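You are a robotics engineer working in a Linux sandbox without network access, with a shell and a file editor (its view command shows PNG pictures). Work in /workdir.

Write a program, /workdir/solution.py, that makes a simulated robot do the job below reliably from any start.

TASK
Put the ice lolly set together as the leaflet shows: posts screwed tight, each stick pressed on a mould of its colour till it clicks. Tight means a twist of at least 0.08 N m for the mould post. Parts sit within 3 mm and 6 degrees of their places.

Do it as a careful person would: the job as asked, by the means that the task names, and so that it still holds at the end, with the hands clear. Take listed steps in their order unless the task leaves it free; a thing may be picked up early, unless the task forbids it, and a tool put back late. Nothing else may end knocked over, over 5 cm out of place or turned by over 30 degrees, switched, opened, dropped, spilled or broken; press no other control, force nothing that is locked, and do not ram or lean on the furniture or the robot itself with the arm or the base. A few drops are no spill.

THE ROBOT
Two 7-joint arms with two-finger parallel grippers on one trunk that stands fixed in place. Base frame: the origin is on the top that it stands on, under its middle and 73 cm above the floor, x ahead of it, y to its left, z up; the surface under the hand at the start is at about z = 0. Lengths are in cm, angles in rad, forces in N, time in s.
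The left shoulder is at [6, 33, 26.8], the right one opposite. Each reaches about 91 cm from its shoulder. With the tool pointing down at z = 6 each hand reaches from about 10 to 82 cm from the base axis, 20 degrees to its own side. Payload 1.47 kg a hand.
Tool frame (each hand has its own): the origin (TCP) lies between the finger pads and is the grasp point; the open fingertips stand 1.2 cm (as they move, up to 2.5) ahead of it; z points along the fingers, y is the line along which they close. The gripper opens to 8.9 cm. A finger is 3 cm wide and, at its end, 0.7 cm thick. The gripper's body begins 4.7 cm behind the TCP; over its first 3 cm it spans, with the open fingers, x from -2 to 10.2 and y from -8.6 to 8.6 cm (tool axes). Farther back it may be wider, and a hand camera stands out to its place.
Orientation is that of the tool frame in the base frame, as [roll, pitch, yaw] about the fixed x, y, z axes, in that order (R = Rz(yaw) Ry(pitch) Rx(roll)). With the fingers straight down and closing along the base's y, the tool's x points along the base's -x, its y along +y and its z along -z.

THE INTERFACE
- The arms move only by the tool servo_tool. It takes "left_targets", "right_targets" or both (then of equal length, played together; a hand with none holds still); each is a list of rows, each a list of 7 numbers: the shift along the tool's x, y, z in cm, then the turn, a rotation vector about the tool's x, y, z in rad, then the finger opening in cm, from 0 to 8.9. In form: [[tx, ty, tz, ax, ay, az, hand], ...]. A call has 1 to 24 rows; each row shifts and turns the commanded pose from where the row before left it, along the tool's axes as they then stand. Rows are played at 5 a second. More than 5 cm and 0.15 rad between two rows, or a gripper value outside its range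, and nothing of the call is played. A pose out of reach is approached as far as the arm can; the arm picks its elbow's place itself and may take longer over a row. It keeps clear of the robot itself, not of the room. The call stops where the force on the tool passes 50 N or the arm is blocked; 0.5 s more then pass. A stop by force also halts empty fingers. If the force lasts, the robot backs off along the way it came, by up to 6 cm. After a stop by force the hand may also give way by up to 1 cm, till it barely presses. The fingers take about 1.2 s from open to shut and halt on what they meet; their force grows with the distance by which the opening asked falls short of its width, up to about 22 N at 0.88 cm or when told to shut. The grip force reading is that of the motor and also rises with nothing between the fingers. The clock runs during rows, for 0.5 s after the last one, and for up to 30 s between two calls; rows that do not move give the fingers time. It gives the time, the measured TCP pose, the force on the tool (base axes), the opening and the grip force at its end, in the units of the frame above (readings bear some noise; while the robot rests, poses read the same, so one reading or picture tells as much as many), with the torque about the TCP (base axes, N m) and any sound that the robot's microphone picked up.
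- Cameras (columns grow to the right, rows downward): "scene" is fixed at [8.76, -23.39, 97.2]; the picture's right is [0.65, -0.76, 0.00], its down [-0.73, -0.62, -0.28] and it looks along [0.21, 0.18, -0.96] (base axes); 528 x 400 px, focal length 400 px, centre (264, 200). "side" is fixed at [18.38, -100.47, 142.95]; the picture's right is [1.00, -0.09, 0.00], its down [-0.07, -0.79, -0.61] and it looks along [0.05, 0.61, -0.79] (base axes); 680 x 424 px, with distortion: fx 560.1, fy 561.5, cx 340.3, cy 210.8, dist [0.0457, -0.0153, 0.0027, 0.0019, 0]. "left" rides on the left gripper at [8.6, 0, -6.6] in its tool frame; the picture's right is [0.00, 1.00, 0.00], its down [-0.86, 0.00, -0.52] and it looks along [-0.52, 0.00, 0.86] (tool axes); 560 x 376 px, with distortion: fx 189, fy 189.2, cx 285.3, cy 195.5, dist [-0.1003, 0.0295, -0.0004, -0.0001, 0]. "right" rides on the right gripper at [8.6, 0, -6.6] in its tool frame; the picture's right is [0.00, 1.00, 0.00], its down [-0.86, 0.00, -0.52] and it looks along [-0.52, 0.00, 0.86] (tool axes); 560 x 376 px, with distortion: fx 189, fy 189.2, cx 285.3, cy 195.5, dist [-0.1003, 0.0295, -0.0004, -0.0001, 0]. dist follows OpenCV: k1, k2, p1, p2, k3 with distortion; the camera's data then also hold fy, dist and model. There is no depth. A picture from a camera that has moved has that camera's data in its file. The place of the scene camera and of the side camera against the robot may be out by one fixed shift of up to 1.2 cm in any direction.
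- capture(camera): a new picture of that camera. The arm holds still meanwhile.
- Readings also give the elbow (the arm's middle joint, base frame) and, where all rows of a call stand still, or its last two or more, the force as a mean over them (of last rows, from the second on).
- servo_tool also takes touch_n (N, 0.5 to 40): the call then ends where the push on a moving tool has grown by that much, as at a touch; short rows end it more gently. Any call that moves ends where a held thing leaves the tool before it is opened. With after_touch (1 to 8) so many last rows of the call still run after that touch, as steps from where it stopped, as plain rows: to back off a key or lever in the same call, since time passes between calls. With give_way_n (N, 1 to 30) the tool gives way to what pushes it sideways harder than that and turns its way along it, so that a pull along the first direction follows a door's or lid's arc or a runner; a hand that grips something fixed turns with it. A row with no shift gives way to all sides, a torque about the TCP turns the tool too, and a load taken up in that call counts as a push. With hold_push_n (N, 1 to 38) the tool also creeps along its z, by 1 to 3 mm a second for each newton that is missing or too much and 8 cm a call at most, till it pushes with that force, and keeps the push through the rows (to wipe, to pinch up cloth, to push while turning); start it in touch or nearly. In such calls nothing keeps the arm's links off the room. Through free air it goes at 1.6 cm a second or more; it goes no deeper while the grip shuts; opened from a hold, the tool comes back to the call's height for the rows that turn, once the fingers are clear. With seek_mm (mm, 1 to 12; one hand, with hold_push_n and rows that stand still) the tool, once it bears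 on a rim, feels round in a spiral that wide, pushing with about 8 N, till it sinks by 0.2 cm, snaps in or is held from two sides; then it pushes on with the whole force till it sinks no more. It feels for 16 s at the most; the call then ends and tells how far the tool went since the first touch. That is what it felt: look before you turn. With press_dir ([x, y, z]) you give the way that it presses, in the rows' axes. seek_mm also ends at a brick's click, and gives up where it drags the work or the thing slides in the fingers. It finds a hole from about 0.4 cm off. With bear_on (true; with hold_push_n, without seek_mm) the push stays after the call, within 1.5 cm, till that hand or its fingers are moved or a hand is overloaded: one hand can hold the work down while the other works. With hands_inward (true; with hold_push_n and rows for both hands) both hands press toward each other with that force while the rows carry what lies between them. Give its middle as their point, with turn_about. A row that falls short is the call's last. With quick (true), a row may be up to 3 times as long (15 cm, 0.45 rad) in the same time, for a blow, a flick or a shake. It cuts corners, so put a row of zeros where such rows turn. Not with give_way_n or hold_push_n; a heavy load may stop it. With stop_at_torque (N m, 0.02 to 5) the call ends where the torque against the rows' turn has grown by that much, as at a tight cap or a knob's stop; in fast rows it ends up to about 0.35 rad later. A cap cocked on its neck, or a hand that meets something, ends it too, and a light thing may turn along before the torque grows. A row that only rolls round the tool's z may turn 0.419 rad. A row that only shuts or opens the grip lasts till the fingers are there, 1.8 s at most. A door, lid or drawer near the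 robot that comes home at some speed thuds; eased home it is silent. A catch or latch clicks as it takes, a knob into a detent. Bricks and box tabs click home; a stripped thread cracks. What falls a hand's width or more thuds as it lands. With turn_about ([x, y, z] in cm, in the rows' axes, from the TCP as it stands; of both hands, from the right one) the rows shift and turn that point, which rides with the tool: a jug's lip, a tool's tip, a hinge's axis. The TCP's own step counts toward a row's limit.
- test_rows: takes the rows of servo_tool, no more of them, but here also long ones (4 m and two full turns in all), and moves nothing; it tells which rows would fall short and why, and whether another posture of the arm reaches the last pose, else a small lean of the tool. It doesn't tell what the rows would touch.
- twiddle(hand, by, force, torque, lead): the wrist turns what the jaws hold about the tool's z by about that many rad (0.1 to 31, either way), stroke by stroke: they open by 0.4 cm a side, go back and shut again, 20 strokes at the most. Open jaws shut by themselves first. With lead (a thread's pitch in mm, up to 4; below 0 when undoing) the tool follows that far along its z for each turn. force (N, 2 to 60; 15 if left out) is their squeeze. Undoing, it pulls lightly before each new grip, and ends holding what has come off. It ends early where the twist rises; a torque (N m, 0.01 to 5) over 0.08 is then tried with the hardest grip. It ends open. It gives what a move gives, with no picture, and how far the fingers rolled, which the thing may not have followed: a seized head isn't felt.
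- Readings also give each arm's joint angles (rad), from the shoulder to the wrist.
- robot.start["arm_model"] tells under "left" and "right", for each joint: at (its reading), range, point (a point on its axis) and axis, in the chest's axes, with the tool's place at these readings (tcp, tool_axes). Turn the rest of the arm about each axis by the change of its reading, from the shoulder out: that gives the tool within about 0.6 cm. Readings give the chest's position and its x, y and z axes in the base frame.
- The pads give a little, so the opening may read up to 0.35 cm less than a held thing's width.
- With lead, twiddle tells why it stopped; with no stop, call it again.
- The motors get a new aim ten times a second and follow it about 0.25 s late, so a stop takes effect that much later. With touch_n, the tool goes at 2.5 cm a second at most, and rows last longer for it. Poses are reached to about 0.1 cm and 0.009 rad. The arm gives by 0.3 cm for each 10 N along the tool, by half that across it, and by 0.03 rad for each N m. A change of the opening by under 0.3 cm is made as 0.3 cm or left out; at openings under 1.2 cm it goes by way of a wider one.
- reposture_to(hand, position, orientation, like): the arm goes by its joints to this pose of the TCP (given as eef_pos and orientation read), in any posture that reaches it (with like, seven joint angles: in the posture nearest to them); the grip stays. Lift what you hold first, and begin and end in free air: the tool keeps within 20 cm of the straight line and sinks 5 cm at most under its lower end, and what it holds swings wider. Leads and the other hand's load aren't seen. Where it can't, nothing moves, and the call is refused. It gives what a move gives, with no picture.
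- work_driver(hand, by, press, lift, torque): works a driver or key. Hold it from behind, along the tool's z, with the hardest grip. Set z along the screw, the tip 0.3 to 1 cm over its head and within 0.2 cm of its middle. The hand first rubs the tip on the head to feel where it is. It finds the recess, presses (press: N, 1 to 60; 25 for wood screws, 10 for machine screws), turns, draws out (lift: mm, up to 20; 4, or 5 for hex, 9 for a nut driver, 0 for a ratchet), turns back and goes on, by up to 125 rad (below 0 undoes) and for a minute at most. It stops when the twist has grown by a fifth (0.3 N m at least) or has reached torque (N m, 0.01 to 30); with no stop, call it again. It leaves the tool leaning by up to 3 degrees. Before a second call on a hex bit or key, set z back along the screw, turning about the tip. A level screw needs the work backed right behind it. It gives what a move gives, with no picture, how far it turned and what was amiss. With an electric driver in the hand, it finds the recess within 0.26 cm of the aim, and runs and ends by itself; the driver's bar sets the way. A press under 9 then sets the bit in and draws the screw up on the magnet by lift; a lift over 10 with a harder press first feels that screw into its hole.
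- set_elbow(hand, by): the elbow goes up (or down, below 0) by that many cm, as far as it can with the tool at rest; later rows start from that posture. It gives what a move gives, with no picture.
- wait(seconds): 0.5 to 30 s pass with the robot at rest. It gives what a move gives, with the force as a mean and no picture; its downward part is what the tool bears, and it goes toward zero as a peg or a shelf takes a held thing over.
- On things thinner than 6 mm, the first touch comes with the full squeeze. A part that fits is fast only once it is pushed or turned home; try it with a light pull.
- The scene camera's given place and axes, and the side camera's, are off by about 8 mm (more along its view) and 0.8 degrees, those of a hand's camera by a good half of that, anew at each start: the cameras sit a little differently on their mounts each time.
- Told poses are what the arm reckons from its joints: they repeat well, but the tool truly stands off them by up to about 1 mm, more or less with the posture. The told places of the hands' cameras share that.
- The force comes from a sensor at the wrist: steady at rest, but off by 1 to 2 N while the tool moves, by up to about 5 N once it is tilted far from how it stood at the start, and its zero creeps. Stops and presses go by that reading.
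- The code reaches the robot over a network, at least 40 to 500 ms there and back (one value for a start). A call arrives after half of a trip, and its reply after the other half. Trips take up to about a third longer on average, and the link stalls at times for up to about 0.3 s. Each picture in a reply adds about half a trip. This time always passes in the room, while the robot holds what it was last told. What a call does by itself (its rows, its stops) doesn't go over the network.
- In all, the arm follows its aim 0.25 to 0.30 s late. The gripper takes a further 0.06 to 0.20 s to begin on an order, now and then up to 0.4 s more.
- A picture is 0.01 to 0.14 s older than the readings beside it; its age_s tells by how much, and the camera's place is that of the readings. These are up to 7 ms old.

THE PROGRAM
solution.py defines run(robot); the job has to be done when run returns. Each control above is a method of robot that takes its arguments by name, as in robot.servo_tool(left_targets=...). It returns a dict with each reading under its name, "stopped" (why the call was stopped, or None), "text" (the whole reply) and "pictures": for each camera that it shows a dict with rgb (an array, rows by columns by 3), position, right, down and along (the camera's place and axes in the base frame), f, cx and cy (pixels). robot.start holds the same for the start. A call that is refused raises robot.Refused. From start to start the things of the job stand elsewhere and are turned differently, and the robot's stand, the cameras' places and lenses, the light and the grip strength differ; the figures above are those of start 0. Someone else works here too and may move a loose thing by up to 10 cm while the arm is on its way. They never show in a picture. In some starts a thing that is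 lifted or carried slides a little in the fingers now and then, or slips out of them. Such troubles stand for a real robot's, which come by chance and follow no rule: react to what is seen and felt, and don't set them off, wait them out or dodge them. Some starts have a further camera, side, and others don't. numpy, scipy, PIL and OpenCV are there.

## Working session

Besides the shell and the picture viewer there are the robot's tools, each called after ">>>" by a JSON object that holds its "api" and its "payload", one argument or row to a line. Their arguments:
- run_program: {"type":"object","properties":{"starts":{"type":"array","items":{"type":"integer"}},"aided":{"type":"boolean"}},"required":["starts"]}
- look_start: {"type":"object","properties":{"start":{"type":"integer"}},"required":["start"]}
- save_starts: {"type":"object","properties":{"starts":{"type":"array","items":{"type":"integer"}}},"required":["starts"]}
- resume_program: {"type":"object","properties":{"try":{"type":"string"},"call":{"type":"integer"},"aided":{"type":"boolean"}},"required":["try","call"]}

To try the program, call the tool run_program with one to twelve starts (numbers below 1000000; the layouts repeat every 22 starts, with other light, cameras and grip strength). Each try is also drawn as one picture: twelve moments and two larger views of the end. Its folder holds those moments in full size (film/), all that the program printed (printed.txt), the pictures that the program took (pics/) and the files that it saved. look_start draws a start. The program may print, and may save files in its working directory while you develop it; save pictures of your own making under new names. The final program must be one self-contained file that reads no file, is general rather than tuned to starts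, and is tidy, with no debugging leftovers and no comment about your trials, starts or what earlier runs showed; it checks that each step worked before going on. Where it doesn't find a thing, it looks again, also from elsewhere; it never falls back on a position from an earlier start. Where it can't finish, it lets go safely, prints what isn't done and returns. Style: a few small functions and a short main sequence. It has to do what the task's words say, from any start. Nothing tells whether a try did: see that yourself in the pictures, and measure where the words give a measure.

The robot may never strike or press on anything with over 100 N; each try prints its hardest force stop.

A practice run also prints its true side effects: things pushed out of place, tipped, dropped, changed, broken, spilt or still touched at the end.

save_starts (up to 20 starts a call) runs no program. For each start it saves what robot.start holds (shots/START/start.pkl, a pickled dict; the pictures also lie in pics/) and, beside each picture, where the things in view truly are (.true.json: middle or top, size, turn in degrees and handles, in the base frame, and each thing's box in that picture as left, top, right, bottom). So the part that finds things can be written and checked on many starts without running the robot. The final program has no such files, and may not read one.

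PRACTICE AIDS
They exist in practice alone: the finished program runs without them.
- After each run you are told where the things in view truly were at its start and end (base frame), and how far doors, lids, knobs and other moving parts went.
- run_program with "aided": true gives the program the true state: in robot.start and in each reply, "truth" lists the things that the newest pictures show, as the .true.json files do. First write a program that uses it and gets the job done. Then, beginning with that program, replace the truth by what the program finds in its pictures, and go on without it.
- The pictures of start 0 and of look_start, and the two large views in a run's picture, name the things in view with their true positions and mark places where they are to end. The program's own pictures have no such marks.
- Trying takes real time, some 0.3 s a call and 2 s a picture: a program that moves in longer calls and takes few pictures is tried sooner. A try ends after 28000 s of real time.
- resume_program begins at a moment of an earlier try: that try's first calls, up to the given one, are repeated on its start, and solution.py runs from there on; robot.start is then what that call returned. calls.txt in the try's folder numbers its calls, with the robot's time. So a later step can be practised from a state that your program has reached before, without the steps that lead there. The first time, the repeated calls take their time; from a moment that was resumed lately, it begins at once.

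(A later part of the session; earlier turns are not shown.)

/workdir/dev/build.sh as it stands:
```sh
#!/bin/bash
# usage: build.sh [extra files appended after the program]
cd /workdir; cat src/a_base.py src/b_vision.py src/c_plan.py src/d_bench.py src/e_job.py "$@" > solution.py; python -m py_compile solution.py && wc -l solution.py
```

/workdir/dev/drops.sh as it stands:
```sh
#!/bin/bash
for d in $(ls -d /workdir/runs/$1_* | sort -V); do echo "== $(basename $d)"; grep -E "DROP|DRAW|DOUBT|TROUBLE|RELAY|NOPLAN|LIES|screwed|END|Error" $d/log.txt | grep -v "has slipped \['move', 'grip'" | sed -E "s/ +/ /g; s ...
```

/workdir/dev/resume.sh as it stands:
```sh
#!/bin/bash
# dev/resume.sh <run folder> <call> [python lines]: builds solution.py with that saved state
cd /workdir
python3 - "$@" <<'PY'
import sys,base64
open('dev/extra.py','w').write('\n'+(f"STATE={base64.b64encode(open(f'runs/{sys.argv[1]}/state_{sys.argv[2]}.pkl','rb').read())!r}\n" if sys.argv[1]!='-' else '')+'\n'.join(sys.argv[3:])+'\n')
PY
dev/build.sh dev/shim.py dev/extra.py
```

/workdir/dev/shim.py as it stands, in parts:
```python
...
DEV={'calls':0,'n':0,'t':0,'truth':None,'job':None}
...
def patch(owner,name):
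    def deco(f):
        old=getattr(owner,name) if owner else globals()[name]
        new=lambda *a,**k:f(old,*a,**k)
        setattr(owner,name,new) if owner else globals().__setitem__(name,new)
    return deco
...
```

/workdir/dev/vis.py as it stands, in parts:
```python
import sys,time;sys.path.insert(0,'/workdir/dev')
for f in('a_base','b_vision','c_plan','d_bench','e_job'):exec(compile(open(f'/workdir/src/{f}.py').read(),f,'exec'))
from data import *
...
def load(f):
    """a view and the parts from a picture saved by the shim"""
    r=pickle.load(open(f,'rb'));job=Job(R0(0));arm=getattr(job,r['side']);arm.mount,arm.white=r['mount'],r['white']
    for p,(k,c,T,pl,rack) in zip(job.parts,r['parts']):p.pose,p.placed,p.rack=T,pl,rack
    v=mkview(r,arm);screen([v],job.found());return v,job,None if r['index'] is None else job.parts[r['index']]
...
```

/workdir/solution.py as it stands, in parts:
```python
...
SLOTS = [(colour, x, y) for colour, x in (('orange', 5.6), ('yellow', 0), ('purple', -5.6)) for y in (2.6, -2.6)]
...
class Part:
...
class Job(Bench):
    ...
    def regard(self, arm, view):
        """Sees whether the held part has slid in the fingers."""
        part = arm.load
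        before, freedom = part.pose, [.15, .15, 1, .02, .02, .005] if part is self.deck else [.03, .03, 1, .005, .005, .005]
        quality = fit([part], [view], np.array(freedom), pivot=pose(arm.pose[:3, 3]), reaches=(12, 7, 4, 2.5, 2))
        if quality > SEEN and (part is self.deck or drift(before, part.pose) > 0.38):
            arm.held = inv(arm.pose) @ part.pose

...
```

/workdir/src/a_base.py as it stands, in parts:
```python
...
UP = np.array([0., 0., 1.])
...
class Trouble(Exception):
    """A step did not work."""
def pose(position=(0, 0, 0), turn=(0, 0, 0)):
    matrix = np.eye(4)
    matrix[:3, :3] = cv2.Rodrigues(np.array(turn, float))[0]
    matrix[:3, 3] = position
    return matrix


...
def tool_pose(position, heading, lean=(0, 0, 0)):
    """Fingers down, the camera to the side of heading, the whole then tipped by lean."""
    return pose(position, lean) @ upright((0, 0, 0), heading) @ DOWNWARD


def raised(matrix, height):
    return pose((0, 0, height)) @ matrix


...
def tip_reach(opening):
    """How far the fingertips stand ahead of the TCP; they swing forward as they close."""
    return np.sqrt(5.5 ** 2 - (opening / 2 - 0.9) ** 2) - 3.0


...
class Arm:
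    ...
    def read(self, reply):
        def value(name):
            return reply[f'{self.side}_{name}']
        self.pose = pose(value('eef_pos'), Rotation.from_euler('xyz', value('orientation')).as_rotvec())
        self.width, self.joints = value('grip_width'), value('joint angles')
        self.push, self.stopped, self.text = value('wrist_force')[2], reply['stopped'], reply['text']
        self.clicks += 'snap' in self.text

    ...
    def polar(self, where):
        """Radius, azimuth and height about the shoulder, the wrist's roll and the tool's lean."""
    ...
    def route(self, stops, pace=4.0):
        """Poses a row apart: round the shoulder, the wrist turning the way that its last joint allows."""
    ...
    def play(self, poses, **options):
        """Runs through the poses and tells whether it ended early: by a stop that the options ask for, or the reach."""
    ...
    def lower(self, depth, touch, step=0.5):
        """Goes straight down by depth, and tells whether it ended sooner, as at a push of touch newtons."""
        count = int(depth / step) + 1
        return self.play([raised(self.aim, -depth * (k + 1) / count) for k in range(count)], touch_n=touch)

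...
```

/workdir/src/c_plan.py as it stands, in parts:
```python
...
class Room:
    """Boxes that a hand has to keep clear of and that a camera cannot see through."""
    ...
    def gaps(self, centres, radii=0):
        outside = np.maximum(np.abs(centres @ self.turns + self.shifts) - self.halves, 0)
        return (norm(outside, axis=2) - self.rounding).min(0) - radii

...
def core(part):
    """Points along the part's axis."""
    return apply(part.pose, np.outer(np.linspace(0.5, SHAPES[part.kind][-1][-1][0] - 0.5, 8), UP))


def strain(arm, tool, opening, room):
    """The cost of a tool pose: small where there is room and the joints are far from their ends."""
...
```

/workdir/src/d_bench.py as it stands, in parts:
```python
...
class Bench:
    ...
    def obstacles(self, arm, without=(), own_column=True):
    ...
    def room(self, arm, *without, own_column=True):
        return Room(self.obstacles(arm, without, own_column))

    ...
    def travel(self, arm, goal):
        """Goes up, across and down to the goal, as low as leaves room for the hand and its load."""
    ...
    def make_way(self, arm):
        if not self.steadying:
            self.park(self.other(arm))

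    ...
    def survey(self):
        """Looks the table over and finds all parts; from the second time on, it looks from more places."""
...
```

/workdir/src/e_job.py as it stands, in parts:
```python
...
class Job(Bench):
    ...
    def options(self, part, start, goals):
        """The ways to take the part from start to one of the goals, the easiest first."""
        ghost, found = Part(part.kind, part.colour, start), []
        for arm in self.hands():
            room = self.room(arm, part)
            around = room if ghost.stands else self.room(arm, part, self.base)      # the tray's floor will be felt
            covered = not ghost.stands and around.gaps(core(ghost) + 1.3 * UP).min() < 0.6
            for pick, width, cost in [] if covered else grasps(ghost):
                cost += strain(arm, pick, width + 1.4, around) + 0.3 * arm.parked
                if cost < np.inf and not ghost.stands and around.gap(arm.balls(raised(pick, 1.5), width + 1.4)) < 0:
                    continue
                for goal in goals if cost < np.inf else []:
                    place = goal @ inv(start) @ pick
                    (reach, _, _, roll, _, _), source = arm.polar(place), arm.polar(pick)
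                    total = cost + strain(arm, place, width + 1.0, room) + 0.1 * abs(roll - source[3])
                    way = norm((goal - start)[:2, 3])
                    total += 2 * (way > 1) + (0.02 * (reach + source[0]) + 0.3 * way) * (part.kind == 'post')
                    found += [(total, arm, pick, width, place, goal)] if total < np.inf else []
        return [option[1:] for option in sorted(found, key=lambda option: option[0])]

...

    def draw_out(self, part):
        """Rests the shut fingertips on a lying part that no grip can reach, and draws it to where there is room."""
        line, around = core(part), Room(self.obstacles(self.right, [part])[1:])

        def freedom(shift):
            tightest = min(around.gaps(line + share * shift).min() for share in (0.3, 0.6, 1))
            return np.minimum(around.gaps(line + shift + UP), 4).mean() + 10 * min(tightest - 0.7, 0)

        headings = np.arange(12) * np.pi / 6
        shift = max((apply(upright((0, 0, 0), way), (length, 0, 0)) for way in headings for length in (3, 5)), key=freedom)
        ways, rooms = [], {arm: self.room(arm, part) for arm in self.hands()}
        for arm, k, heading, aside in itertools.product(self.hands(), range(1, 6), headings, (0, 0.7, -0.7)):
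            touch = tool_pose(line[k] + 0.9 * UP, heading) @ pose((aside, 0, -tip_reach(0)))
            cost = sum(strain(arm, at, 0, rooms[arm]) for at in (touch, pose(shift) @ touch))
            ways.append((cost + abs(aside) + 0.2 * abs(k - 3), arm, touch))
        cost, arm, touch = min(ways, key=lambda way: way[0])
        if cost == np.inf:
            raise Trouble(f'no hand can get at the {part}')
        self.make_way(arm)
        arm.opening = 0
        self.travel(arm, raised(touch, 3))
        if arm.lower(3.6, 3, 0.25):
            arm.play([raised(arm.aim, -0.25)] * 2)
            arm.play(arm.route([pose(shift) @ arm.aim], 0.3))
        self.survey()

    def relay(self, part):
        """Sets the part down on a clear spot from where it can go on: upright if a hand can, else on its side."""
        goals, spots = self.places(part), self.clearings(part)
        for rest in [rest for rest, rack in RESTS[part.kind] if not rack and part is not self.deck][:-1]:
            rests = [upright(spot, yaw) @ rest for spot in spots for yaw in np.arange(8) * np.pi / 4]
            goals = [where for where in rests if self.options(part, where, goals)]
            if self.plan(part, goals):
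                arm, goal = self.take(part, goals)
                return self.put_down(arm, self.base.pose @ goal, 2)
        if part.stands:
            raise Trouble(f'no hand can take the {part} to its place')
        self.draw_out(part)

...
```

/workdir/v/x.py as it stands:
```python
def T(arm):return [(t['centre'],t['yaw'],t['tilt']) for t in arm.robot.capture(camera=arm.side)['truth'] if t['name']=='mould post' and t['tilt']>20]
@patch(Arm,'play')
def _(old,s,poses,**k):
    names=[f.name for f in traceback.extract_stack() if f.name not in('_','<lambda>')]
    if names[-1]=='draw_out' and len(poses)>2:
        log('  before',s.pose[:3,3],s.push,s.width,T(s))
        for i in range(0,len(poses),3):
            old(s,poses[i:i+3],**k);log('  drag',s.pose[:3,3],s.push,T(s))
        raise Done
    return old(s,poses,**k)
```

>>> {"api": "resume_program", "payload": {
  "try": "049_start71",
  "call": 84,
  "aided": true
}}

```text
start 71: the program ran to its end; ended at 173 s after 20 calls; force stops 0; side effects: none; picture: runs/052_start71/film.png
truly, at the start (base frame, cm): mould base middle [26.5, -20.7, 1.0], turned -94.0 degrees; mould deck middle [41.3, -19.6, 2.2], turned -91.0 degrees; lolly mould middle [19.0, -2.9, 4.8], turned -60.0 degrees; lolly mould middle [19.7, 7.9, 4.8], turned -60.0 degrees; lolly mould middle [14.5, 4.9, 4.8], turned -60.0 degrees; lolly mould middle [29.4, 3.2, 4.8], turned -60.0 degrees; lolly mould middle [24.8, 10.9, 4.8], turned -60.0 degrees; lolly mould middle [24.2, 0.1, 4.8], turned -60.0 degrees; mould post middle [45.4, -4.1, 3.7], turned 61.0 degrees; mould post middle [38.8, -45.8, 3.7], turned 58.0 degrees; lolly stick middle [28.6, -41.6, 5.9], turned -86.0 degrees; lolly stick middle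 [23.3, -51.0, 5.9], turned -86.0 degrees; lolly stick middle [29.3, -50.6, 5.9], turned -86.0 degrees; lolly stick middle [16.7, -42.4, 5.9], turned -86.0 degrees; lolly stick middle [17.3, -51.4, 5.9], turned -86.0 degrees; lolly stick middle [22.6, -42.0, 5.9], turned -86.0 degrees
truly, at the end (base frame, cm): mould base middle [26.5, -20.7, 1.0], turned -94.0 degrees; mould deck middle [41.4, -19.5, 2.2], turned -92.0 degrees; lolly mould middle [19.0, -2.9, 4.8], turned -60.0 degrees; lolly mould middle [19.7, 7.9, 4.8], turned -60.0 degrees; lolly mould middle [14.5, 4.9, 4.8], turned -60.0 degrees; lolly mould middle [29.4, 3.2, 4.8], turned -60.0 degrees; lolly mould middle [24.8, 10.9, 4.8], turned -60.0 degrees; lolly mould middle [24.2, 0.1, 4.8], turned -60.0 degrees; mould post middle [35.7, -7.0, 1.0], turned -98.0 degrees; mould post middle [38.8, -45.8, 3.7], turned 58.0 degrees; lolly stick middle [28.6, -41.6, 5.9], turned -86.0 degrees; lolly stick middle [23.3, -51.0, 5.9], turned -86.0 degrees; lolly stick middle [29.3, -50.6, 5.9], turned -86.0 degrees; lolly stick middle [16.7, -42.4, 5.9], turned -86.0 degrees; lolly stick middle [17.3, -51.4, 5.9], turned -86.0 degrees; lolly stick middle [22.6, -42.0, 5.9], turned -86.0 degrees
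```

```bash
cd /workdir; grep -E "before|drag" runs/052_start71/log.txt | cut -c1-190; dev/resume.sh 049_start74 91 "ONLY=1" "$(cat v/x.py)"
```

```text
  before [34.51, -8.25, 4.28] 4.8 0.0 [([35.2, -8.3, 0.9], -98.0, 90)]
  drag [34.73, -7.62, 4.28] 6.8 [([35.2, -8.0, 0.9], -98.0, 90)]
  drag [35.41, -6.83, 4.29] 7.1 [([35.5, -7.7, 0.9], -98.0, 90)]
  drag [35.76, -6.11, 4.28] 8.2 [([35.6, -7.5, 0.9], -98.0, 90)]
  drag [36.35, -5.13, 4.2] 4.4 [([35.7, -7.1, 0.9], -98.0, 90)]
  drag [36.77, -4.36, 4.05] 0.1 [([35.7, -7.0, 1.0], -98.0, 90)]
  drag [37.08, -3.88, 4.04] 0.0 [([35.7, -7.0, 1.0], -98.0, 90)]
1390 solution.py
```

>>> {"api": "resume_program", "payload": {
  "try": "049_start74",
  "call": 91,
  "aided": true
}}

```text
start 74: the program ran to its end; ended at 185 s after 15 calls; force stops 0; side effects: lolly post0 is still touched; picture: runs/053_start74/film.png
truly, at the start (base frame, cm): mould base middle [24.3, -32.7, 1.0], turned -102.0 degrees; mould deck middle [43.3, -31.0, 2.2], turned -91.0 degrees; lolly mould middle [18.6, -9.6, 4.8], turned -102.0 degrees; lolly mould middle [26.4, -2.1, 4.8], turned -102.0 degrees; lolly mould middle [20.5, -0.8, 4.8], turned -102.0 degrees; lolly mould middle [30.3, -12.2, 4.8], turned -102.0 degrees; lolly mould middle [32.2, -3.4, 4.8], turned -102.0 degrees; lolly mould middle [24.4, -10.9, 4.8], turned -102.0 degrees; mould post middle [40.9, -6.8, 3.7], turned 66.0 degrees; mould post middle [47.4, -46.9, 3.7], turned 87.0 degrees; lolly stick middle [26.1, -52.2, 5.9], turned -96.0 degrees; lolly stick middle [19.2, -60.6, 5.9], turned -96.0 degrees; lolly stick middle [25.2, -61.1, 5.9], turned -96.0 degrees; lolly stick middle [14.2, -51.0, 5.9], turned -96.0 degrees; lolly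 stick middle [13.3, -60.0, 5.9], turned -96.0 degrees; lolly stick middle [20.1, -51.6, 5.9], turned -96.0 degrees
truly, at the end (base frame, cm): mould base middle [25.1, -32.7, 1.0], turned -98.0 degrees; mould deck middle [43.3, -31.0, 2.2], turned -91.0 degrees; lolly mould middle [18.6, -9.6, 4.8], turned -102.0 degrees; lolly mould middle [26.4, -2.1, 4.8], turned -102.0 degrees; lolly mould middle [20.5, -0.8, 4.8], turned -102.0 degrees; lolly mould middle [30.3, -12.2, 4.8], turned -102.0 degrees; lolly mould middle [32.2, -3.4, 4.8], turned -102.0 degrees; lolly mould middle [24.4, -10.9, 4.8], turned -102.0 degrees; mould post middle [36.5, -23.6, 1.0], turned -171.0 degrees; mould post middle [47.4, -46.9, 3.7], turned 87.0 degrees; lolly stick middle [26.1, -52.2, 5.9], turned -96.0 degrees; lolly stick middle [19.2, -60.6, 5.9], turned -96.0 degrees; lolly stick middle [25.2, -61.1, 5.9], turned -96.0 degrees; lolly stick middle [14.2, -51.0, 5.9], turned -96.0 degrees; lolly stick middle [13.3, -60.0, 5.9], turned -96.0 degrees; lolly stick middle [20.1, -51.6, 5.9], turned -96.0 degrees
```

```bash
cd /workdir; grep -E "before|drag" runs/053_start74/log.txt | cut -c1-190
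```

```text
  before [37.27, -23.34, 4.35] 3.5 0.0 [([36.9, -23.8, 0.9], -170.0, 90)]
  drag [36.87, -22.86, 4.36] 3.6 [([36.8, -23.8, 0.9], -171.0, 90)]
  drag [36.48, -22.09, 4.36] 4.0 [([36.7, -23.8, 0.9], -171.0, 90)]
  drag [36.05, -21.27, 4.36] 3.5 [([36.6, -23.7, 0.9], -171.0, 90)]
  drag [35.73, -20.87, 4.36] 3.9 [([36.5, -23.6, 1.0], -171.0, 89)]
```

```bash
cd /workdir; python - <<'EOF'
s=open('src/e_job.py').read()
a=s.index("    def draw_out(self, part):");b=s.index("    def relay(self, part):")
s=s[:a]+'''    def roll_out(self, post):
        """Rolls a post that lies where no grip can reach it toward the open, under the shut fingertips."""
        line, across, around = core(post), np.cross(post.pose[:3, 2], UP), Room(self.obstacles(self.right, [post])[1:])
        way = max(across, -across, key=lambda way: np.minimum(around.gaps(line + 1.5 * way + UP), 4).mean())
        ways, rooms = [], {arm: self.room(arm, post) for arm in self.arms}
        for arm, point, ahead, turn in itertools.product(self.arms, line[1:6], (-1, -.4, .2, .8), (0, np.pi)):
            start = tool_pose(point + ahead * way + (0.9 + tip_reach(0)) * UP, np.arctan2(way[1], way[0]) + turn)
            end = pose((3.4 - 2 * ahead) * way) @ start
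            cost = sum(strain(arm, at, 0, rooms[arm]) for at in (start, end)) + 0.02 * arm.polar(start)[0]
            ways.append((cost + ahead + 0.1 * norm(point - line[3]), arm, start, end))
        cost, arm, start, end = min(ways, key=lambda entry: entry[0])
        if cost == np.inf:
            raise Trouble(f'no hand can get at the {post}')
        self.make_way(arm)
        arm.opening = 0
        self.travel(arm, raised(start, 3))
        if arm.lower(3.6, 3, 0.25):
            arm.play([raised(arm.aim, -0.25)] * 2)
            arm.play(arm.route([end @ inv(start) @ arm.aim], 0.3))
        self.survey()

'''+s[b:]
s=s.replace("""        if part.stands:
            raise Trouble(f'no hand can take the {part} to its place')
        self.draw_out(part)""","""        if part.stands or part.kind != 'post':
            raise Trouble(f'no hand can take the {part} to its place')
        self.roll_out(part)""")
s=s.replace("covered = not ghost.stands and around","covered = part.kind == 'post' and not ghost.stands and around")
open('src/e_job.py','w').write(s)
s=open('dev/shim.py').read().replace("draw_out","roll_out")
s+='''
@patch(Job,'roll_out')
def _(old,s,p):
    DEV['rolls']=DEV.get('rolls',0)+1
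    if DEV['rolls']>6:raise Done
    old(s,p)
'''
open('dev/shim.py','w').write(s)
EOF
dev/resume.sh 049_start74 91 "ONLY=1"
```

```text
1381 solution.py
```

>>> {"api": "resume_program", "payload": {
  "try": "049_start74",
  "call": 91,
  "aided": true
}}

```text
start 74: the program crashed; ended at 167 s after 2 calls; force stops 0; side effects: none; picture: runs/054_start74/film.png
truly, at the start (base frame, cm): mould base middle [24.3, -32.7, 1.0], turned -102.0 degrees; mould deck middle [43.3, -31.0, 2.2], turned -91.0 degrees; lolly mould middle [18.6, -9.6, 4.8], turned -102.0 degrees; lolly mould middle [26.4, -2.1, 4.8], turned -102.0 degrees; lolly mould middle [20.5, -0.8, 4.8], turned -102.0 degrees; lolly mould middle [30.3, -12.2, 4.8], turned -102.0 degrees; lolly mould middle [32.2, -3.4, 4.8], turned -102.0 degrees; lolly mould middle [24.4, -10.9, 4.8], turned -102.0 degrees; mould post middle [40.9, -6.8, 3.7], turned 66.0 degrees; mould post middle [47.4, -46.9, 3.7], turned 87.0 degrees; lolly stick middle [26.1, -52.2, 5.9], turned -96.0 degrees; lolly stick middle [19.2, -60.6, 5.9], turned -96.0 degrees; lolly stick middle [25.2, -61.1, 5.9], turned -96.0 degrees; lolly stick middle [14.2, -51.0, 5.9], turned -96.0 degrees; lolly stick middle [13.3, -60.0, 5.9], turned -96.0 degrees; lolly stick middle [20.1, -51.6, 5.9], turned -96.0 degrees
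truly, at the end (base frame, cm): mould base middle [25.1, -32.7, 1.0], turned -98.0 degrees; mould deck middle [43.4, -31.0, 2.2], turned -92.0 degrees; lolly mould middle [18.6, -9.6, 4.8], turned -102.0 degrees; lolly mould middle [26.4, -2.1, 4.8], turned -102.0 degrees; lolly mould middle [20.5, -0.8, 4.8], turned -102.0 degrees; lolly mould middle [30.3, -12.2, 4.8], turned -102.0 degrees; lolly mould middle [32.2, -3.4, 4.8], turned -102.0 degrees; lolly mould middle [24.4, -10.9, 4.8], turned -102.0 degrees; mould post middle [36.9, -23.8, 0.9], turned -170.0 degrees; mould post middle [47.4, -46.9, 3.7], turned 87.0 degrees; lolly stick middle [26.1, -52.2, 5.9], turned -96.0 degrees; lolly stick middle [19.2, -60.6, 5.9], turned -96.0 degrees; lolly stick middle [25.2, -61.1, 5.9], turned -96.0 degrees; lolly stick middle [14.2, -51.0, 5.9], turned -96.0 degrees; lolly stick middle [13.3, -60.0, 5.9], turned -96.0 degrees; lolly stick middle [20.1, -51.6, 5.9], turned -96.0 degrees
Traceback (most recent call last):
  File "solution.py", line 1226, in <lambda>
    new=lambda *a,**k:f(old,*a,**k)
                      ~^^^^^^^^^^^^
  File "solution.py", line 1342, in _
    try:old(Proxy(robot))
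        ~~~^^^^^^^^^^^^^^
  File "solution.py", line 1207, in run
    job.attempt(job.mount, kind)
    ~~~~~~~~~~~^^^^^^^^^^^^^^^^^
  File "solution.py", line 1195, in attempt
    return step(*arguments)
  File "solution.py", line 1226, in <lambda>
    new=lambda *a,**k:f(old,*a,**k)
                      ~^^^^^^^^^^^^
  File "solution.py", line 1284, in _
    return old(s,kind)
  File "solution.py", line 1164, in mount
    part = self.next_part(kind)
  File "solution.py", line 1157, in next_part
    self.relay(parts[0])
    ~~~~~~~~~~^^^^^^^^^^
  File "solution.py", line 1226, in <lambda>
    new=lambda *a,**k:f(old,*a,**k)
                      ~^^^^^^^^^^^^
  File "solution.py", line 1294, in _
    log('  RELAY',str(part),part.middle,np.array(s.clearings(part))[:,:2]);old(s,part);log('   set down',part.middle,part.stands)
                                                                           ~~~^^^^^^^^
  File "solution.py", line 1143, in relay
    self.roll_out(part)
    ~~~~~~~~~~~~~^^^^^^
  File "solution.py", line 1226, in <lambda>
    new=lambda *a,**k:f(old,*a,**k)
                      ~^^^^^^^^^^^^
  File "solution.py", line 1378, in _
    old(s,p)
    ~~~^^^^^
  File "solution.py", line 1226, in <lambda>
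    new=lambda *a,**k:f(old,*a,**k)
                      ~^^^^^^^^^^^^
  File "solution.py", line 1297, in _
    log('  DRAW',str(part),part.middle);old(s,part)
                                        ~~~^^^^^^^^
  File "solution.py", line 1127, in roll_out
    if arm.lower(3.6, 3, 0.25):
       ~~~~~~~~~^^^^^^^^^^^^^^
  File "solution.py", line 1226, in <lambda>
    new=lambda *a,**k:f(old,*a,**k)
                      ~^^^^^^^^^^^^
  File "solution.py", line 1314, in _
    if s.held is not None and s.opening==0:log('   lower',float(d),r,DEV['job'].offset(s,DEV['seat']),s.push,peek(s))
                                                                                         ~~~^^^^^^^^
KeyError: 'seat'
```

```bash
cd /workdir; dev/drops.sh 054 900; dev/resume.sh 049_start71 84 "ONLY=1"
```

```text
== 054_start74
 RELAY| NOPLAN32| NOPLAN21| DRAW [36.88, -23.87, 1.03]| log(' RELAY| log(' DRAW',str(part),part.middle);old(s,part)|KeyError: 'seat'
1381 solution.py
```

>>> {"api": "resume_program", "payload": {
  "try": "049_start71",
  "call": 84,
  "aided": true
}}

```text
start 71: the program crashed; ended at 153 s after 2 calls; force stops 0; side effects: none; picture: runs/055_start71/film.png
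truly, at the start (base frame, cm): mould base middle [26.5, -20.7, 1.0], turned -94.0 degrees; mould deck middle [41.3, -19.6, 2.2], turned -91.0 degrees; lolly mould middle [19.0, -2.9, 4.8], turned -60.0 degrees; lolly mould middle [19.7, 7.9, 4.8], turned -60.0 degrees; lolly mould middle [14.5, 4.9, 4.8], turned -60.0 degrees; lolly mould middle [29.4, 3.2, 4.8], turned -60.0 degrees; lolly mould middle [24.8, 10.9, 4.8], turned -60.0 degrees; lolly mould middle [24.2, 0.1, 4.8], turned -60.0 degrees; mould post middle [45.4, -4.1, 3.7], turned 61.0 degrees; mould post middle [38.8, -45.8, 3.7], turned 58.0 degrees; lolly stick middle [28.6, -41.6, 5.9], turned -86.0 degrees; lolly stick middle [23.3, -51.0, 5.9], turned -86.0 degrees; lolly stick middle [29.3, -50.6, 5.9], turned -86.0 degrees; lolly stick middle [16.7, -42.4, 5.9], turned -86.0 degrees; lolly stick middle [17.3, -51.4, 5.9], turned -86.0 degrees; lolly stick middle [22.6, -42.0, 5.9], turned -86.0 degrees
truly, at the end (base frame, cm): mould base middle [26.5, -20.7, 1.0], turned -94.0 degrees; mould deck middle [41.3, -19.6, 2.2], turned -91.0 degrees; lolly mould middle [19.0, -2.9, 4.8], turned -60.0 degrees; lolly mould middle [19.7, 7.9, 4.8], turned -60.0 degrees; lolly mould middle [14.5, 4.9, 4.8], turned -60.0 degrees; lolly mould middle [29.4, 3.2, 4.8], turned -60.0 degrees; lolly mould middle [24.8, 10.9, 4.8], turned -60.0 degrees; lolly mould middle [24.2, 0.1, 4.8], turned -60.0 degrees; mould post middle [35.2, -8.2, 0.9], turned -98.0 degrees; mould post middle [38.8, -45.8, 3.7], turned 58.0 degrees; lolly stick middle [28.6, -41.6, 5.9], turned -86.0 degrees; lolly stick middle [23.3, -51.0, 5.9], turned -86.0 degrees; lolly stick middle [29.3, -50.6, 5.9], turned -86.0 degrees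; lolly stick middle [16.7, -42.4, 5.9], turned -86.0 degrees; lolly stick middle [17.3, -51.4, 5.9], turned -86.0 degrees; lolly stick middle [22.6, -42.0, 5.9], turned -86.0 degrees
Traceback (most recent call last):
  File "solution.py", line 1226, in <lambda>
    new=lambda *a,**k:f(old,*a,**k)
                      ~^^^^^^^^^^^^
  File "solution.py", line 1342, in _
    try:old(Proxy(robot))
        ~~~^^^^^^^^^^^^^^
  File "solution.py", line 1207, in run
    job.attempt(job.mount, kind)
    ~~~~~~~~~~~^^^^^^^^^^^^^^^^^
  File "solution.py", line 1195, in attempt
    return step(*arguments)
  File "solution.py", line 1226, in <lambda>
    new=lambda *a,**k:f(old,*a,**k)
                      ~^^^^^^^^^^^^
  File "solution.py", line 1284, in _
    return old(s,kind)
  File "solution.py", line 1164, in mount
    part = self.next_part(kind)
  File "solution.py", line 1157, in next_part
    self.relay(parts[0])
    ~~~~~~~~~~^^^^^^^^^^
  File "solution.py", line 1226, in <lambda>
    new=lambda *a,**k:f(old,*a,**k)
                      ~^^^^^^^^^^^^
  File "solution.py", line 1294, in _
    log('  RELAY',str(part),part.middle,np.array(s.clearings(part))[:,:2]);old(s,part);log('   set down',part.middle,part.stands)
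                                                                           ~~~^^^^^^^^
  File "solution.py", line 1143, in relay
    self.roll_out(part)
    ~~~~~~~~~~~~~^^^^^^
  File "solution.py", line 1226, in <lambda>
    new=lambda *a,**k:f(old,*a,**k)
                      ~^^^^^^^^^^^^
  File "solution.py", line 1378, in _
    old(s,p)
    ~~~^^^^^
  File "solution.py", line 1226, in <lambda>
    new=lambda *a,**k:f(old,*a,**k)
                      ~^^^^^^^^^^^^
  File "solution.py", line 1297, in _
    log('  DRAW',str(part),part.middle);old(s,part)
                                        ~~~^^^^^^^^
  File "solution.py", line 1127, in roll_out
    if arm.lower(3.6, 3, 0.25):
       ~~~~~~~~~^^^^^^^^^^^^^^
  File "solution.py", line 1226, in <lambda>
    new=lambda *a,**k:f(old,*a,**k)
                      ~^^^^^^^^^^^^
  File "solution.py", line 1314, in _
    if s.held is not None and s.opening==0:log('   lower',float(d),r,DEV['job'].offset(s,DEV['seat']),s.push,peek(s))
                                                                                         ~~~^^^^^^^^
KeyError: 'seat'
```

```bash
cd /workdir; dev/drops.sh 055 900
```

```text
== 055_start71
 RELAY| NOPLAN24| NOPLAN16| DRAW [35.16, -8.22, 0.89]| log(' RELAY| log(' DRAW',str(part),part.middle);old(s,part)|KeyError: 'seat'
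```

```bash
cd /workdir; sed -i "s/if s.held is not None and s.opening==0:log/if s.held is not None and s.opening==0 and s.width>.3 and 'seat' in DEV:log/" dev/shim.py; dev/resume.sh 049_start74 91 "ONLY=1"
```

```text
1381 solution.py
```

>>> {"api": "resume_program", "payload": {
  "try": "049_start74",
  "call": 91,
  "aided": true
}}

```text
start 74: the program ran to its end; ended at 369 s after 123 calls; force stops 0; side effects: none; picture: runs/056_start74/film.png
truly, at the start (base frame, cm): mould base middle [24.3, -32.7, 1.0], turned -102.0 degrees; mould deck middle [43.3, -31.0, 2.2], turned -91.0 degrees; lolly mould middle [18.6, -9.6, 4.8], turned -102.0 degrees; lolly mould middle [26.4, -2.1, 4.8], turned -102.0 degrees; lolly mould middle [20.5, -0.8, 4.8], turned -102.0 degrees; lolly mould middle [30.3, -12.2, 4.8], turned -102.0 degrees; lolly mould middle [32.2, -3.4, 4.8], turned -102.0 degrees; lolly mould middle [24.4, -10.9, 4.8], turned -102.0 degrees; mould post middle [40.9, -6.8, 3.7], turned 66.0 degrees; mould post middle [47.4, -46.9, 3.7], turned 87.0 degrees; lolly stick middle [26.1, -52.2, 5.9], turned -96.0 degrees; lolly stick middle [19.2, -60.6, 5.9], turned -96.0 degrees; lolly stick middle [25.2, -61.1, 5.9], turned -96.0 degrees; lolly stick middle [14.2, -51.0, 5.9], turned -96.0 degrees; lolly stick middle [13.3, -60.0, 5.9], turned -96.0 degrees; lolly stick middle [20.1, -51.6, 5.9], turned -96.0 degrees
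truly, at the end (base frame, cm): mould base middle [26.1, -32.6, 1.0], turned -95.0 degrees; mould deck middle [43.4, -31.0, 2.2], turned -91.0 degrees; lolly mould middle [18.6, -9.6, 4.8], turned -102.0 degrees; lolly mould middle [26.4, -2.1, 4.8], turned -102.0 degrees; lolly mould middle [20.5, -0.8, 4.8], turned -102.0 degrees; lolly mould middle [30.3, -12.2, 4.8], turned -102.0 degrees; lolly mould middle [32.2, -3.4, 4.8], turned -102.0 degrees; lolly mould middle [24.4, -10.9, 4.8], turned -102.0 degrees; mould post middle [27.0, -22.8, 4.5], turned -168.0 degrees; mould post middle [47.4, -46.9, 3.7], turned 87.0 degrees; lolly stick middle [26.1, -52.2, 5.9], turned -96.0 degrees; lolly stick middle [19.2, -60.6, 5.9], turned -96.0 degrees; lolly stick middle [25.2, -61.1, 5.9], turned -96.0 degrees; lolly stick middle [14.2, -51.0, 5.9], turned -96.0 degrees; lolly stick middle [13.3, -60.0, 5.9], turned -96.0 degrees; lolly stick middle [20.1, -51.6, 5.9], turned -96.0 degrees
```

```bash
cd /workdir; dev/drops.sh 056 900
```

```text
== 056_start74
 RELAY| NOPLAN32| NOPLAN21| DRAW [36.88, -23.87, 1.03]| [35.48, -24.08, 0.93] 9 LIES| RELAY| NOPLAN32| RELAY| screwed 18.8|END 368.6 cpu 27.84
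```

```bash
cd /workdir; dev/build.sh; awk 'length>120{print FILENAME": "FNR": "length": "$0}' src/*.py; python - <<'EOF'
import ast,re,collections
s=open('/workdir/solution.py').read();t=ast.parse(s)
words=collections.Counter(re.findall(r'[A-Za-z_]\w*',s))
for n in ast.walk(t):
    if isinstance(n,(ast.FunctionDef,ast.ClassDef)) and words[n.name]<2:print('unused def',n.name)
    if isinstance(n,ast.FunctionDef):
        st={x.id for x in ast.walk(n) if isinstance(x,ast.Name) and isinstance(x.ctx,ast.Store)}|{a.arg for a in n.args.args}
        ld={x.id for x in ast.walk(n) if isinstance(x,ast.Name) and isinstance(x.ctx,ast.Load)}
        u=st-ld-{'_','self'}
        if u:print('unused local',n.name,u)
        if n.end_lineno-n.lineno>25:print('long',n.name,n.end_lineno-n.lineno+1)
    if isinstance(n,ast.Attribute) and isinstance(n.ctx,ast.Store) and words[n.attr]<2:print('unused attr',n.attr)
for n in t.body:
    if isinstance(n,ast.Assign):
        for x in ast.walk(n.targets[0]):
            if isinstance(x,ast.Name) and words[x.id]<2:print('unused const',x.id)
EOF
grep -n -B3 "^# -----" solution.py | grep -v "^--" | cut -c1-60 | head -50
```

```text
1213 solution.py
src/b_vision.py: 64: 121:         return np.c_[(x * gain + p2 * r2) * lens['f'] + lens['cx'], (y * gain + p1 * r2) * lens['fy'] + lens['cy']] - 0.5
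src/d_bench.py: 41: 123:         self.parts = [self.base, self.deck, *(Part(kind, colour) for kind in ('mould', 'stick') for colour, _, _ in SLOTS),
src/e_job.py: 116: 124:         before, freedom = part.pose, [.15, .15, 1, .02, .02, .005] if part is self.deck else [.03, .03, 1, .005, .005, .005]
long fit 28
unused local probes {'store'}
long spots 29
unused def run
unused def __str__
long outline 28
long screw 33
12-from numpy.linalg import inv, norm
13-from scipy.spatial.transform import Rotation
14-
15:# -------------------------------------------------------
32-# The leaflet's view from above, with x pointing to the r
33-SLOTS = [(colour, x, y) for colour, x in (('orange', 5.6)
34-
35:# -------------------------------------------------------
124-        return [Box(self.pose @ pose((low + high) / 2), 
125-
126-
127:# ------------------------------------------------------
273-        return np.c_[apply(self.aim if where is None els
274-
275-
276:# ------------------------------------------------------
488-    showing = [view for view in views if view.shows(view
489-    return sorted(showing, key=lambda view: norm(view.ey
490-
491:# ------------------------------------------------------
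567-
568-
569-
570:# ------------------------------------------------------
832-        return stayed
833-
834-
835:# ------------------------------------------------------
```

```bash
cd /workdir; python - <<'EOF'
def sub(f,a,b):
    s=open(f'src/{f}.py').read();assert s.count(a)==1,(f,a);open(f'src/{f}.py','w').write(s.replace(a,b))
sub('b_vision',"""        return np.c_[(x * gain + p2 * r2) * lens['f'] + lens['cx'], (y * gain + p1 * r2) * lens['fy'] + lens['cy']] - 0.5
""","""        bent = np.c_[x * gain + p2 * r2, y * gain + p1 * r2]
        return bent * (lens['f'], lens['fy']) + (lens['cx'] - 0.5, lens['cy'] - 0.5)
""")
sub('d_bench',"""        self.parts = [self.base, self.deck, *(Part(kind, colour) for kind in ('mould', 'stick') for colour, _, _ in SLOTS),
                      Part('post', 'grey'), Part('post', 'grey')]
""","""        coloured = [Part(kind, colour) for kind in ('mould', 'stick') for colour, _, _ in SLOTS]
        self.parts = [self.base, self.deck, *coloured, Part('post', 'grey'), Part('post', 'grey')]
""")
sub('e_job',"""        part = arm.load
        before, freedom = part.pose, [.15, .15, 1, .02, .02, .005] if part is self.deck else [.03, .03, 1, .005, .005, .005]
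""","""        part, before = arm.load, arm.load.pose
        freedom = [.15, .15, 1, .02, .02, .005] if part is self.deck else [.03, .03, 1, .005, .005, .005]
""")
for f in ('a_base','b_vision','c_plan','d_bench','e_job'):
    s=open(f'src/{f}.py').read().strip('\n')+'\n'
    open(f'src/{f}.py','w').write(s if f=='a_base' else '\n\n'+s)
EOF
dev/build.sh; grep -n -B3 "^# -----" solution.py | grep -c -E "^[0-9]+-$"; dev/resume.sh - -
```

```text
1214 solution.py
12
1381 solution.py
```

>>> {"api": "run_program", "payload": {
  "starts": [100,101,102,103,104,105],
  "aided": true
}}

```text
start 100: the program ran to its end; ended at 795 s after 462 calls; force stops 0; side effects: none; picture: runs/057_start100/film.png
truly, at the start (base frame, cm): mould base middle [23.2, -33.7, 1.0], turned -60.0 degrees; mould deck middle [41.5, -29.2, 2.2], turned -92.0 degrees; lolly mould middle [15.6, -6.2, 4.8], turned -99.0 degrees; lolly mould middle [23.0, 1.7, 4.8], turned -99.0 degrees; lolly mould middle [17.0, 2.6, 4.8], turned -99.0 degrees; lolly mould middle [27.4, -8.2, 4.8], turned -99.0 degrees; lolly mould middle [28.9, 0.7, 4.8], turned -99.0 degrees; lolly mould middle [21.5, -7.2, 4.8], turned -99.0 degrees; mould post middle [43.9, -14.0, 3.7], turned 89.0 degrees; mould post middle [41.6, -46.2, 3.7], turned 59.0 degrees; lolly stick middle [23.1, -53.7, 5.9], turned -84.0 degrees; lolly stick middle [18.1, -63.2, 5.9], turned -84.0 degrees; lolly stick middle [24.0, -62.6, 5.9], turned -84.0 degrees; lolly stick middle [11.2, -54.9, 5.9], turned -84.0 degrees; lolly stick middle [12.1, -63.8, 5.9], turned -84.0 degrees; lolly stick middle [17.1, -54.3, 5.9], turned -84.0 degrees
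truly, at the end (base frame, cm): mould base middle [27.5, -32.1, 1.0], turned -66.0 degrees; mould deck middle [27.4, -32.2, 7.2], turned -66.0 degrees; lolly mould middle [27.6, -26.0, 5.6], turned -66.0 degrees; lolly mould middle [22.8, -28.0, 5.6], turned -66.0 degrees; lolly mould middle [25.1, -33.1, 5.6], turned 114.0 degrees; lolly mould middle [29.7, -31.1, 5.6], turned -64.0 degrees; lolly mould middle [32.0, -36.2, 5.6], turned 114.0 degrees; lolly mould middle [27.3, -38.3, 5.6], turned 114.0 degrees; mould post middle [23.5, -23.0, 4.5], turned 119.0 degrees; mould post middle [31.4, -41.2, 4.5], turned 73.0 degrees; lolly stick middle [22.8, -28.1, 9.3], turned -68.0 degrees; lolly stick middle [27.5, -25.9, 9.3], turned -66.0 degrees; lolly stick middle [29.7, -31.1, 9.3], turned -66.0 degrees; lolly stick middle [25.1, -33.2, 9.3], turned -66.0 degrees; lolly stick middle [32.0, -36.2, 9.3], turned -67.0 degrees; lolly stick middle [27.4, -38.4, 9.3], turned -66.0 degrees

start 101: the program ran to its end; ended at 688 s after 438 calls; force stops 0; side effects: none; picture: runs/057_start101/film.png
truly, at the start (base frame, cm): mould base middle [22.7, -23.2, 1.0], turned -100.0 degrees; mould deck middle [40.8, -22.3, 2.2], turned -88.0 degrees; lolly mould middle [14.9, 0.9, 4.8], turned -70.0 degrees; lolly mould middle [17.5, 11.4, 4.8], turned -70.0 degrees; lolly mould middle [11.9, 9.4, 4.8], turned -70.0 degrees; lolly mould middle [26.2, 5.0, 4.8], turned -70.0 degrees; lolly mould middle [23.1, 13.5, 4.8], turned -70.0 degrees; lolly mould middle [20.6, 3.0, 4.8], turned -70.0 degrees; mould post middle [44.8, -1.2, 3.7], turned 82.0 degrees; mould post middle [46.4, -41.1, 3.7], turned 79.0 degrees; lolly stick middle [29.7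, -41.9, 5.9], turned -86.0 degrees; lolly stick middle [24.4, -51.3, 5.9], turned -86.0 degrees; lolly stick middle [30.4, -50.9, 5.9], turned -86.0 degrees; lolly stick middle [17.8, -42.7, 5.9], turned -86.0 degrees; lolly stick middle [18.4, -51.7, 5.9], turned -86.0 degrees; lolly stick middle [23.7, -42.3, 5.9], turned -86.0 degrees
truly, at the end (base frame, cm): mould base middle [27.1, -22.8, 1.0], turned -82.0 degrees; mould deck middle [27.2, -22.8, 7.2], turned -82.0 degrees; lolly mould middle [23.8, -17.7, 5.6], turned -82.0 degrees; lolly mould middle [29.0, -17.0, 5.6], turned -82.0 degrees; lolly mould middle [29.7, -22.5, 5.6], turned -84.0 degrees; lolly mould middle [24.6, -23.3, 5.6], turned -82.0 degrees; lolly mould middle [25.5, -28.8, 5.6], turned -81.0 degrees; lolly mould middle [30.6, -28.0, 5.6], turned -82.0 degrees; mould post middle [25.7, -13.0, 4.5], turned 69.0 degrees; mould post middle [28.5, -32.6, 4.5], turned 63.0 degrees; lolly stick middle [29.0, -17.0, 9.3], turned -82.0 degrees; lolly stick middle [23.8, -17.6, 9.3], turned -82.0 degrees; lolly stick middle [24.6, -23.4, 9.3], turned -83.0 degrees; lolly stick middle [29.8, -22.6, 9.3], turned -83.0 degrees; lolly stick middle [25.5, -28.9, 9.3], turned -82.0 degrees; lolly stick middle [30.6, -28.1, 9.3], turned -82.0 degrees

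start 102: the program ran to its end; ended at 607 s after 424 calls; force stops 0; side effects: none; picture: runs/057_start102/film.png
truly, at the start (base frame, cm): mould base middle [29.4, 0.5, 1.0], turned -92.0 degrees; mould deck middle [43.0, -1.0, 2.2], turned -90.0 degrees; lolly mould middle [19.1, 20.5, 4.8], turned -100.0 degrees; lolly mould middle [26.6, 28.3, 4.8], turned -100.0 degrees; lolly mould middle [20.7, 29.4, 4.8], turned -100.0 degrees; lolly mould middle [30.9, 18.4, 4.8], turned -100.0 degrees; lolly mould middle [32.5, 27.2, 4.8], turned -100.0 degrees; lolly mould middle [25.0, 19.5, 4.8], turned -100.0 degrees; mould post middle [47.1, 16.9, 3.7], turned 62.0 degrees; mould post middle [35.5, -15.6, 3.7], turned 101.0 degrees; lolly stick middle [33.1, -22.2, 5.9], turned -80.0 degrees; lolly stick middle [28.8, -32.1, 5.9], turned -80.0 degrees; lolly stick middle [34.7, -31.1, 5.9], turned -80.0 degrees; lolly stick middle [21.3, -24.3, 5.9], turned -80.0 degrees; lolly stick middle [22.9, -33.2, 5.9], turned -80.0 degrees; lolly stick middle [27.2, -23.3, 5.9], turned -80.0 degrees
truly, at the end (base frame, cm): mould base middle [30.3, 0.2, 1.0], turned -84.0 degrees; mould deck middle [30.3, 0.1, 7.2], turned -84.0 degrees; lolly mould middle [32.3, 6.0, 5.6], turned -84.0 degrees; lolly mould middle [27.2, 5.4, 5.6], turned -85.0 degrees; lolly mould middle [32.8, 0.4, 5.6], turned -84.0 degrees; lolly mould middle [27.7, -0.2, 5.6], turned -84.0 degrees; lolly mould middle [28.3, -5.7, 5.6], turned -84.0 degrees; lolly mould middle [33.4, -5.1, 5.6], turned -84.0 degrees; mould post middle [29.3, 10.0, 4.5], turned 65.0 degrees; mould post middle [31.2, -9.7, 4.5], turned 102.0 degrees; lolly stick middle [27.2, 5.5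, 9.3], turned -85.0 degrees; lolly stick middle [32.3, 6.1, 9.3], turned -84.0 degrees; lolly stick middle [27.7, -0.2, 9.3], turned -84.0 degrees; lolly stick middle [32.8, 0.5, 9.3], turned -84.0 degrees; lolly stick middle [33.4, -5.0, 9.3], turned -84.0 degrees; lolly stick middle [28.3, -5.7, 9.3], turned -85.0 degrees

start 103: the program ran to its end; ended at 758 s after 430 calls; force stops 0; side effects: none; picture: runs/057_start103/film.png
truly, at the start (base frame, cm): mould base middle [27.5, -11.6, 1.0], turned -83.0 degrees; mould deck middle [42.6, -10.6, 2.2], turned -93.0 degrees; lolly mould middle [14.7, 16.5, 4.8], turned -126.0 degrees; lolly mould middle [24.9, 20.2, 4.8], turned -126.0 degrees; lolly mould middle [20.0, 23.8, 4.8], turned -126.0 degrees; lolly mould middle [24.4, 9.4, 4.8], turned -126.0 degrees; lolly mould middle [29.7, 16.7, 4.8], turned -126.0 degrees; lolly mould middle [19.5, 13.0, 4.8], turned -126.0 degrees; mould post middle [36.8, 15.3, 3.7], turned 105.0 degrees; mould post middle [47.4, -25.1, 3.7], turned 108.0 degrees; lolly stick middle [32.8, -33.4, 5.9], turned -99.0 degrees; lolly stick middle [25.5, -41.3, 5.9], turned -99.0 degrees; lolly stick middle [31.4, -42.2, 5.9], turned -99.0 degrees; lolly stick middle [21.0, -31.5, 5.9], turned -99.0 degrees; lolly stick middle [19.6, -40.4, 5.9], turned -99.0 degrees; lolly stick middle [26.9, -32.4, 5.9], turned -99.0 degrees
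truly, at the end (base frame, cm): mould base middle [28.4, -11.6, 1.0], turned -77.0 degrees; mould deck middle [28.5, -11.6, 7.2], turned -77.0 degrees; lolly mould middle [29.7, -5.5, 5.6], turned -74.0 degrees; lolly mould middle [24.7, -6.8, 5.6], turned -77.0 degrees; lolly mould middle [31.0, -11.1, 5.6], turned -76.0 degrees; lolly mould middle [25.9, -12.3, 5.6], turned -78.0 degrees; lolly mould middle [27.2, -17.7, 5.6], turned -77.0 degrees; lolly mould middle [32.3, -16.6, 5.6], turned -77.0 degrees; mould post middle [26.2, -1.9, 4.5], turned 86.0 degrees; mould post middle [30.7, -21.2, 4.5], turned 107.0 degrees; lolly stick middle [24.7, -6.7, 9.3], turned -77.0 degrees; lolly stick middle [29.7, -5.5, 9.3], turned -74.0 degrees; lolly stick middle [26.0, -12.3, 9.3], turned -77.0 degrees; lolly stick middle [31.0, -11.0, 9.3], turned -76.0 degrees; lolly stick middle [32.3, -16.6, 9.3], turned -79.0 degrees; lolly stick middle [27.2, -17.8, 9.3], turned -77.0 degrees

start 104: the program ran to its end; ended at 613 s after 422 calls; force stops 0; side effects: none; picture: runs/057_start104/film.png
truly, at the start (base frame, cm): mould base middle [21.8, -10.2, 1.0], turned -82.0 degrees; mould deck middle [38.3, -9.5, 2.2], turned -94.0 degrees; lolly mould middle [13.7, 11.6, 4.8], turned -87.0 degrees; lolly mould middle [19.2, 20.9, 4.8], turned -87.0 degrees; lolly mould middle [13.2, 20.5, 4.8], turned -87.0 degrees; lolly mould middle [25.7, 12.2, 4.8], turned -87.0 degrees; lolly mould middle [25.2, 21.2, 4.8], turned -87.0 degrees; lolly mould middle [19.7, 11.9, 4.8], turned -87.0 degrees; mould post middle [46.4, 8.7, 3.7], turned 109.0 degrees; mould post middle [43.2, -32.5, 3.7], turned 94.0 degrees; lolly stick middle [30.3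, -29.1, 5.9], turned -77.0 degrees; lolly stick middle [26.4, -39.2, 5.9], turned -77.0 degrees; lolly stick middle [32.2, -37.9, 5.9], turned -77.0 degrees; lolly stick middle [18.6, -31.7, 5.9], turned -77.0 degrees; lolly stick middle [20.5, -40.5, 5.9], turned -77.0 degrees; lolly stick middle [24.4, -30.4, 5.9], turned -77.0 degrees
truly, at the end (base frame, cm): mould base middle [22.4, -10.3, 1.0], turned -75.0 degrees; mould deck middle [22.4, -10.4, 7.2], turned -74.0 degrees; lolly mould middle [18.4, -5.7, 5.6], turned -74.0 degrees; lolly mould middle [23.4, -4.2, 5.6], turned -75.0 degrees; lolly mould middle [24.9, -9.8, 5.6], turned -74.0 degrees; lolly mould middle [19.8, -11.1, 5.6], turned -75.0 degrees; lolly mould middle [26.5, -15.1, 5.6], turned -75.0 degrees; lolly mould middle [21.5, -16.5, 5.6], turned -75.0 degrees; mould post middle [19.8, -0.8, 4.5], turned 74.0 degrees; mould post middle [25.0, -19.9, 4.5], turned 151.0 degrees; lolly stick middle [18.4, -5.6, 9.3], turned -74.0 degrees; lolly stick middle [23.4, -4.2, 9.3], turned -75.0 degrees; lolly stick middle [19.8, -11.0, 9.3], turned -75.0 degrees; lolly stick middle [24.9, -9.7, 9.3], turned -75.0 degrees; lolly stick middle [26.5, -15.1, 9.3], turned -75.0 degrees; lolly stick middle [21.5, -16.5, 9.3], turned -75.0 degrees

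start 105: the program ran to its end; ended at 635 s after 431 calls; force stops 0; side effects: none; picture: runs/057_start105/film.png
truly, at the start (base frame, cm): mould base middle [24.6, 2.4, 1.0], turned -124.0 degrees; mould deck middle [43.8, 0.1, 2.2], turned -85.0 degrees; lolly mould middle [15.3, 24.3, 4.8], turned -105.0 degrees; lolly mould middle [23.4, 31.4, 4.8], turned -105.0 degrees; lolly mould middle [17.6, 32.9, 4.8], turned -105.0 degrees; lolly mould middle [26.8, 21.1, 4.8], turned -105.0 degrees; lolly mould middle [29.2, 29.8, 4.8], turned -105.0 degrees; lolly mould middle [21.0, 22.7, 4.8], turned -105.0 degrees; mould post middle [39.5, 20.1, 3.7], turned 106.0 degrees; mould post middle [42.9, -20.7, 3.7], turned 77.0 degrees; lolly stick middle [30.0, -25.8, 5.9], turned -97.0 degrees; lolly stick middle [22.9, -34.0, 5.9], turned -97.0 degrees; lolly stick middle [28.9, -34.7, 5.9], turned -97.0 degrees; lolly stick middle [18.1, -24.3, 5.9], turned -97.0 degrees; lolly stick middle [17.0, -33.2, 5.9], turned -97.0 degrees; lolly stick middle [24.1, -25.0, 5.9], turned -97.0 degrees
truly, at the end (base frame, cm): mould base middle [24.4, 2.4, 1.0], turned -121.0 degrees; mould deck middle [24.4, 2.4, 7.2], turned -122.0 degrees; lolly mould middle [25.2, 8.5, 5.6], turned -121.0 degrees; lolly mould middle [29.6, 5.7, 5.6], turned -122.0 degrees; lolly mould middle [26.6, 1.0, 5.6], turned -122.0 degrees; lolly mould middle [22.2, 3.8, 5.6], turned -119.0 degrees; lolly mould middle [19.2, -1.1, 5.6], turned -122.0 degrees; lolly mould middle [23.7, -3.7, 5.6], turned -122.0 degrees; mould post middle [29.6, 10.9, 4.5], turned 91.0 degrees; mould post middle [19.3, -6.0, 4.5], turned 151.0 degrees; lolly stick middle [29.6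, 5.8, 9.3], turned -122.0 degrees; lolly stick middle [25.2, 8.6, 9.3], turned 58.0 degrees; lolly stick middle [26.6, 0.9, 9.3], turned -122.0 degrees; lolly stick middle [22.2, 3.9, 9.3], turned 61.0 degrees; lolly stick middle [23.7, -3.7, 9.3], turned -121.0 degrees; lolly stick middle [19.2, -1.1, 9.3], turned -122.0 degrees
```

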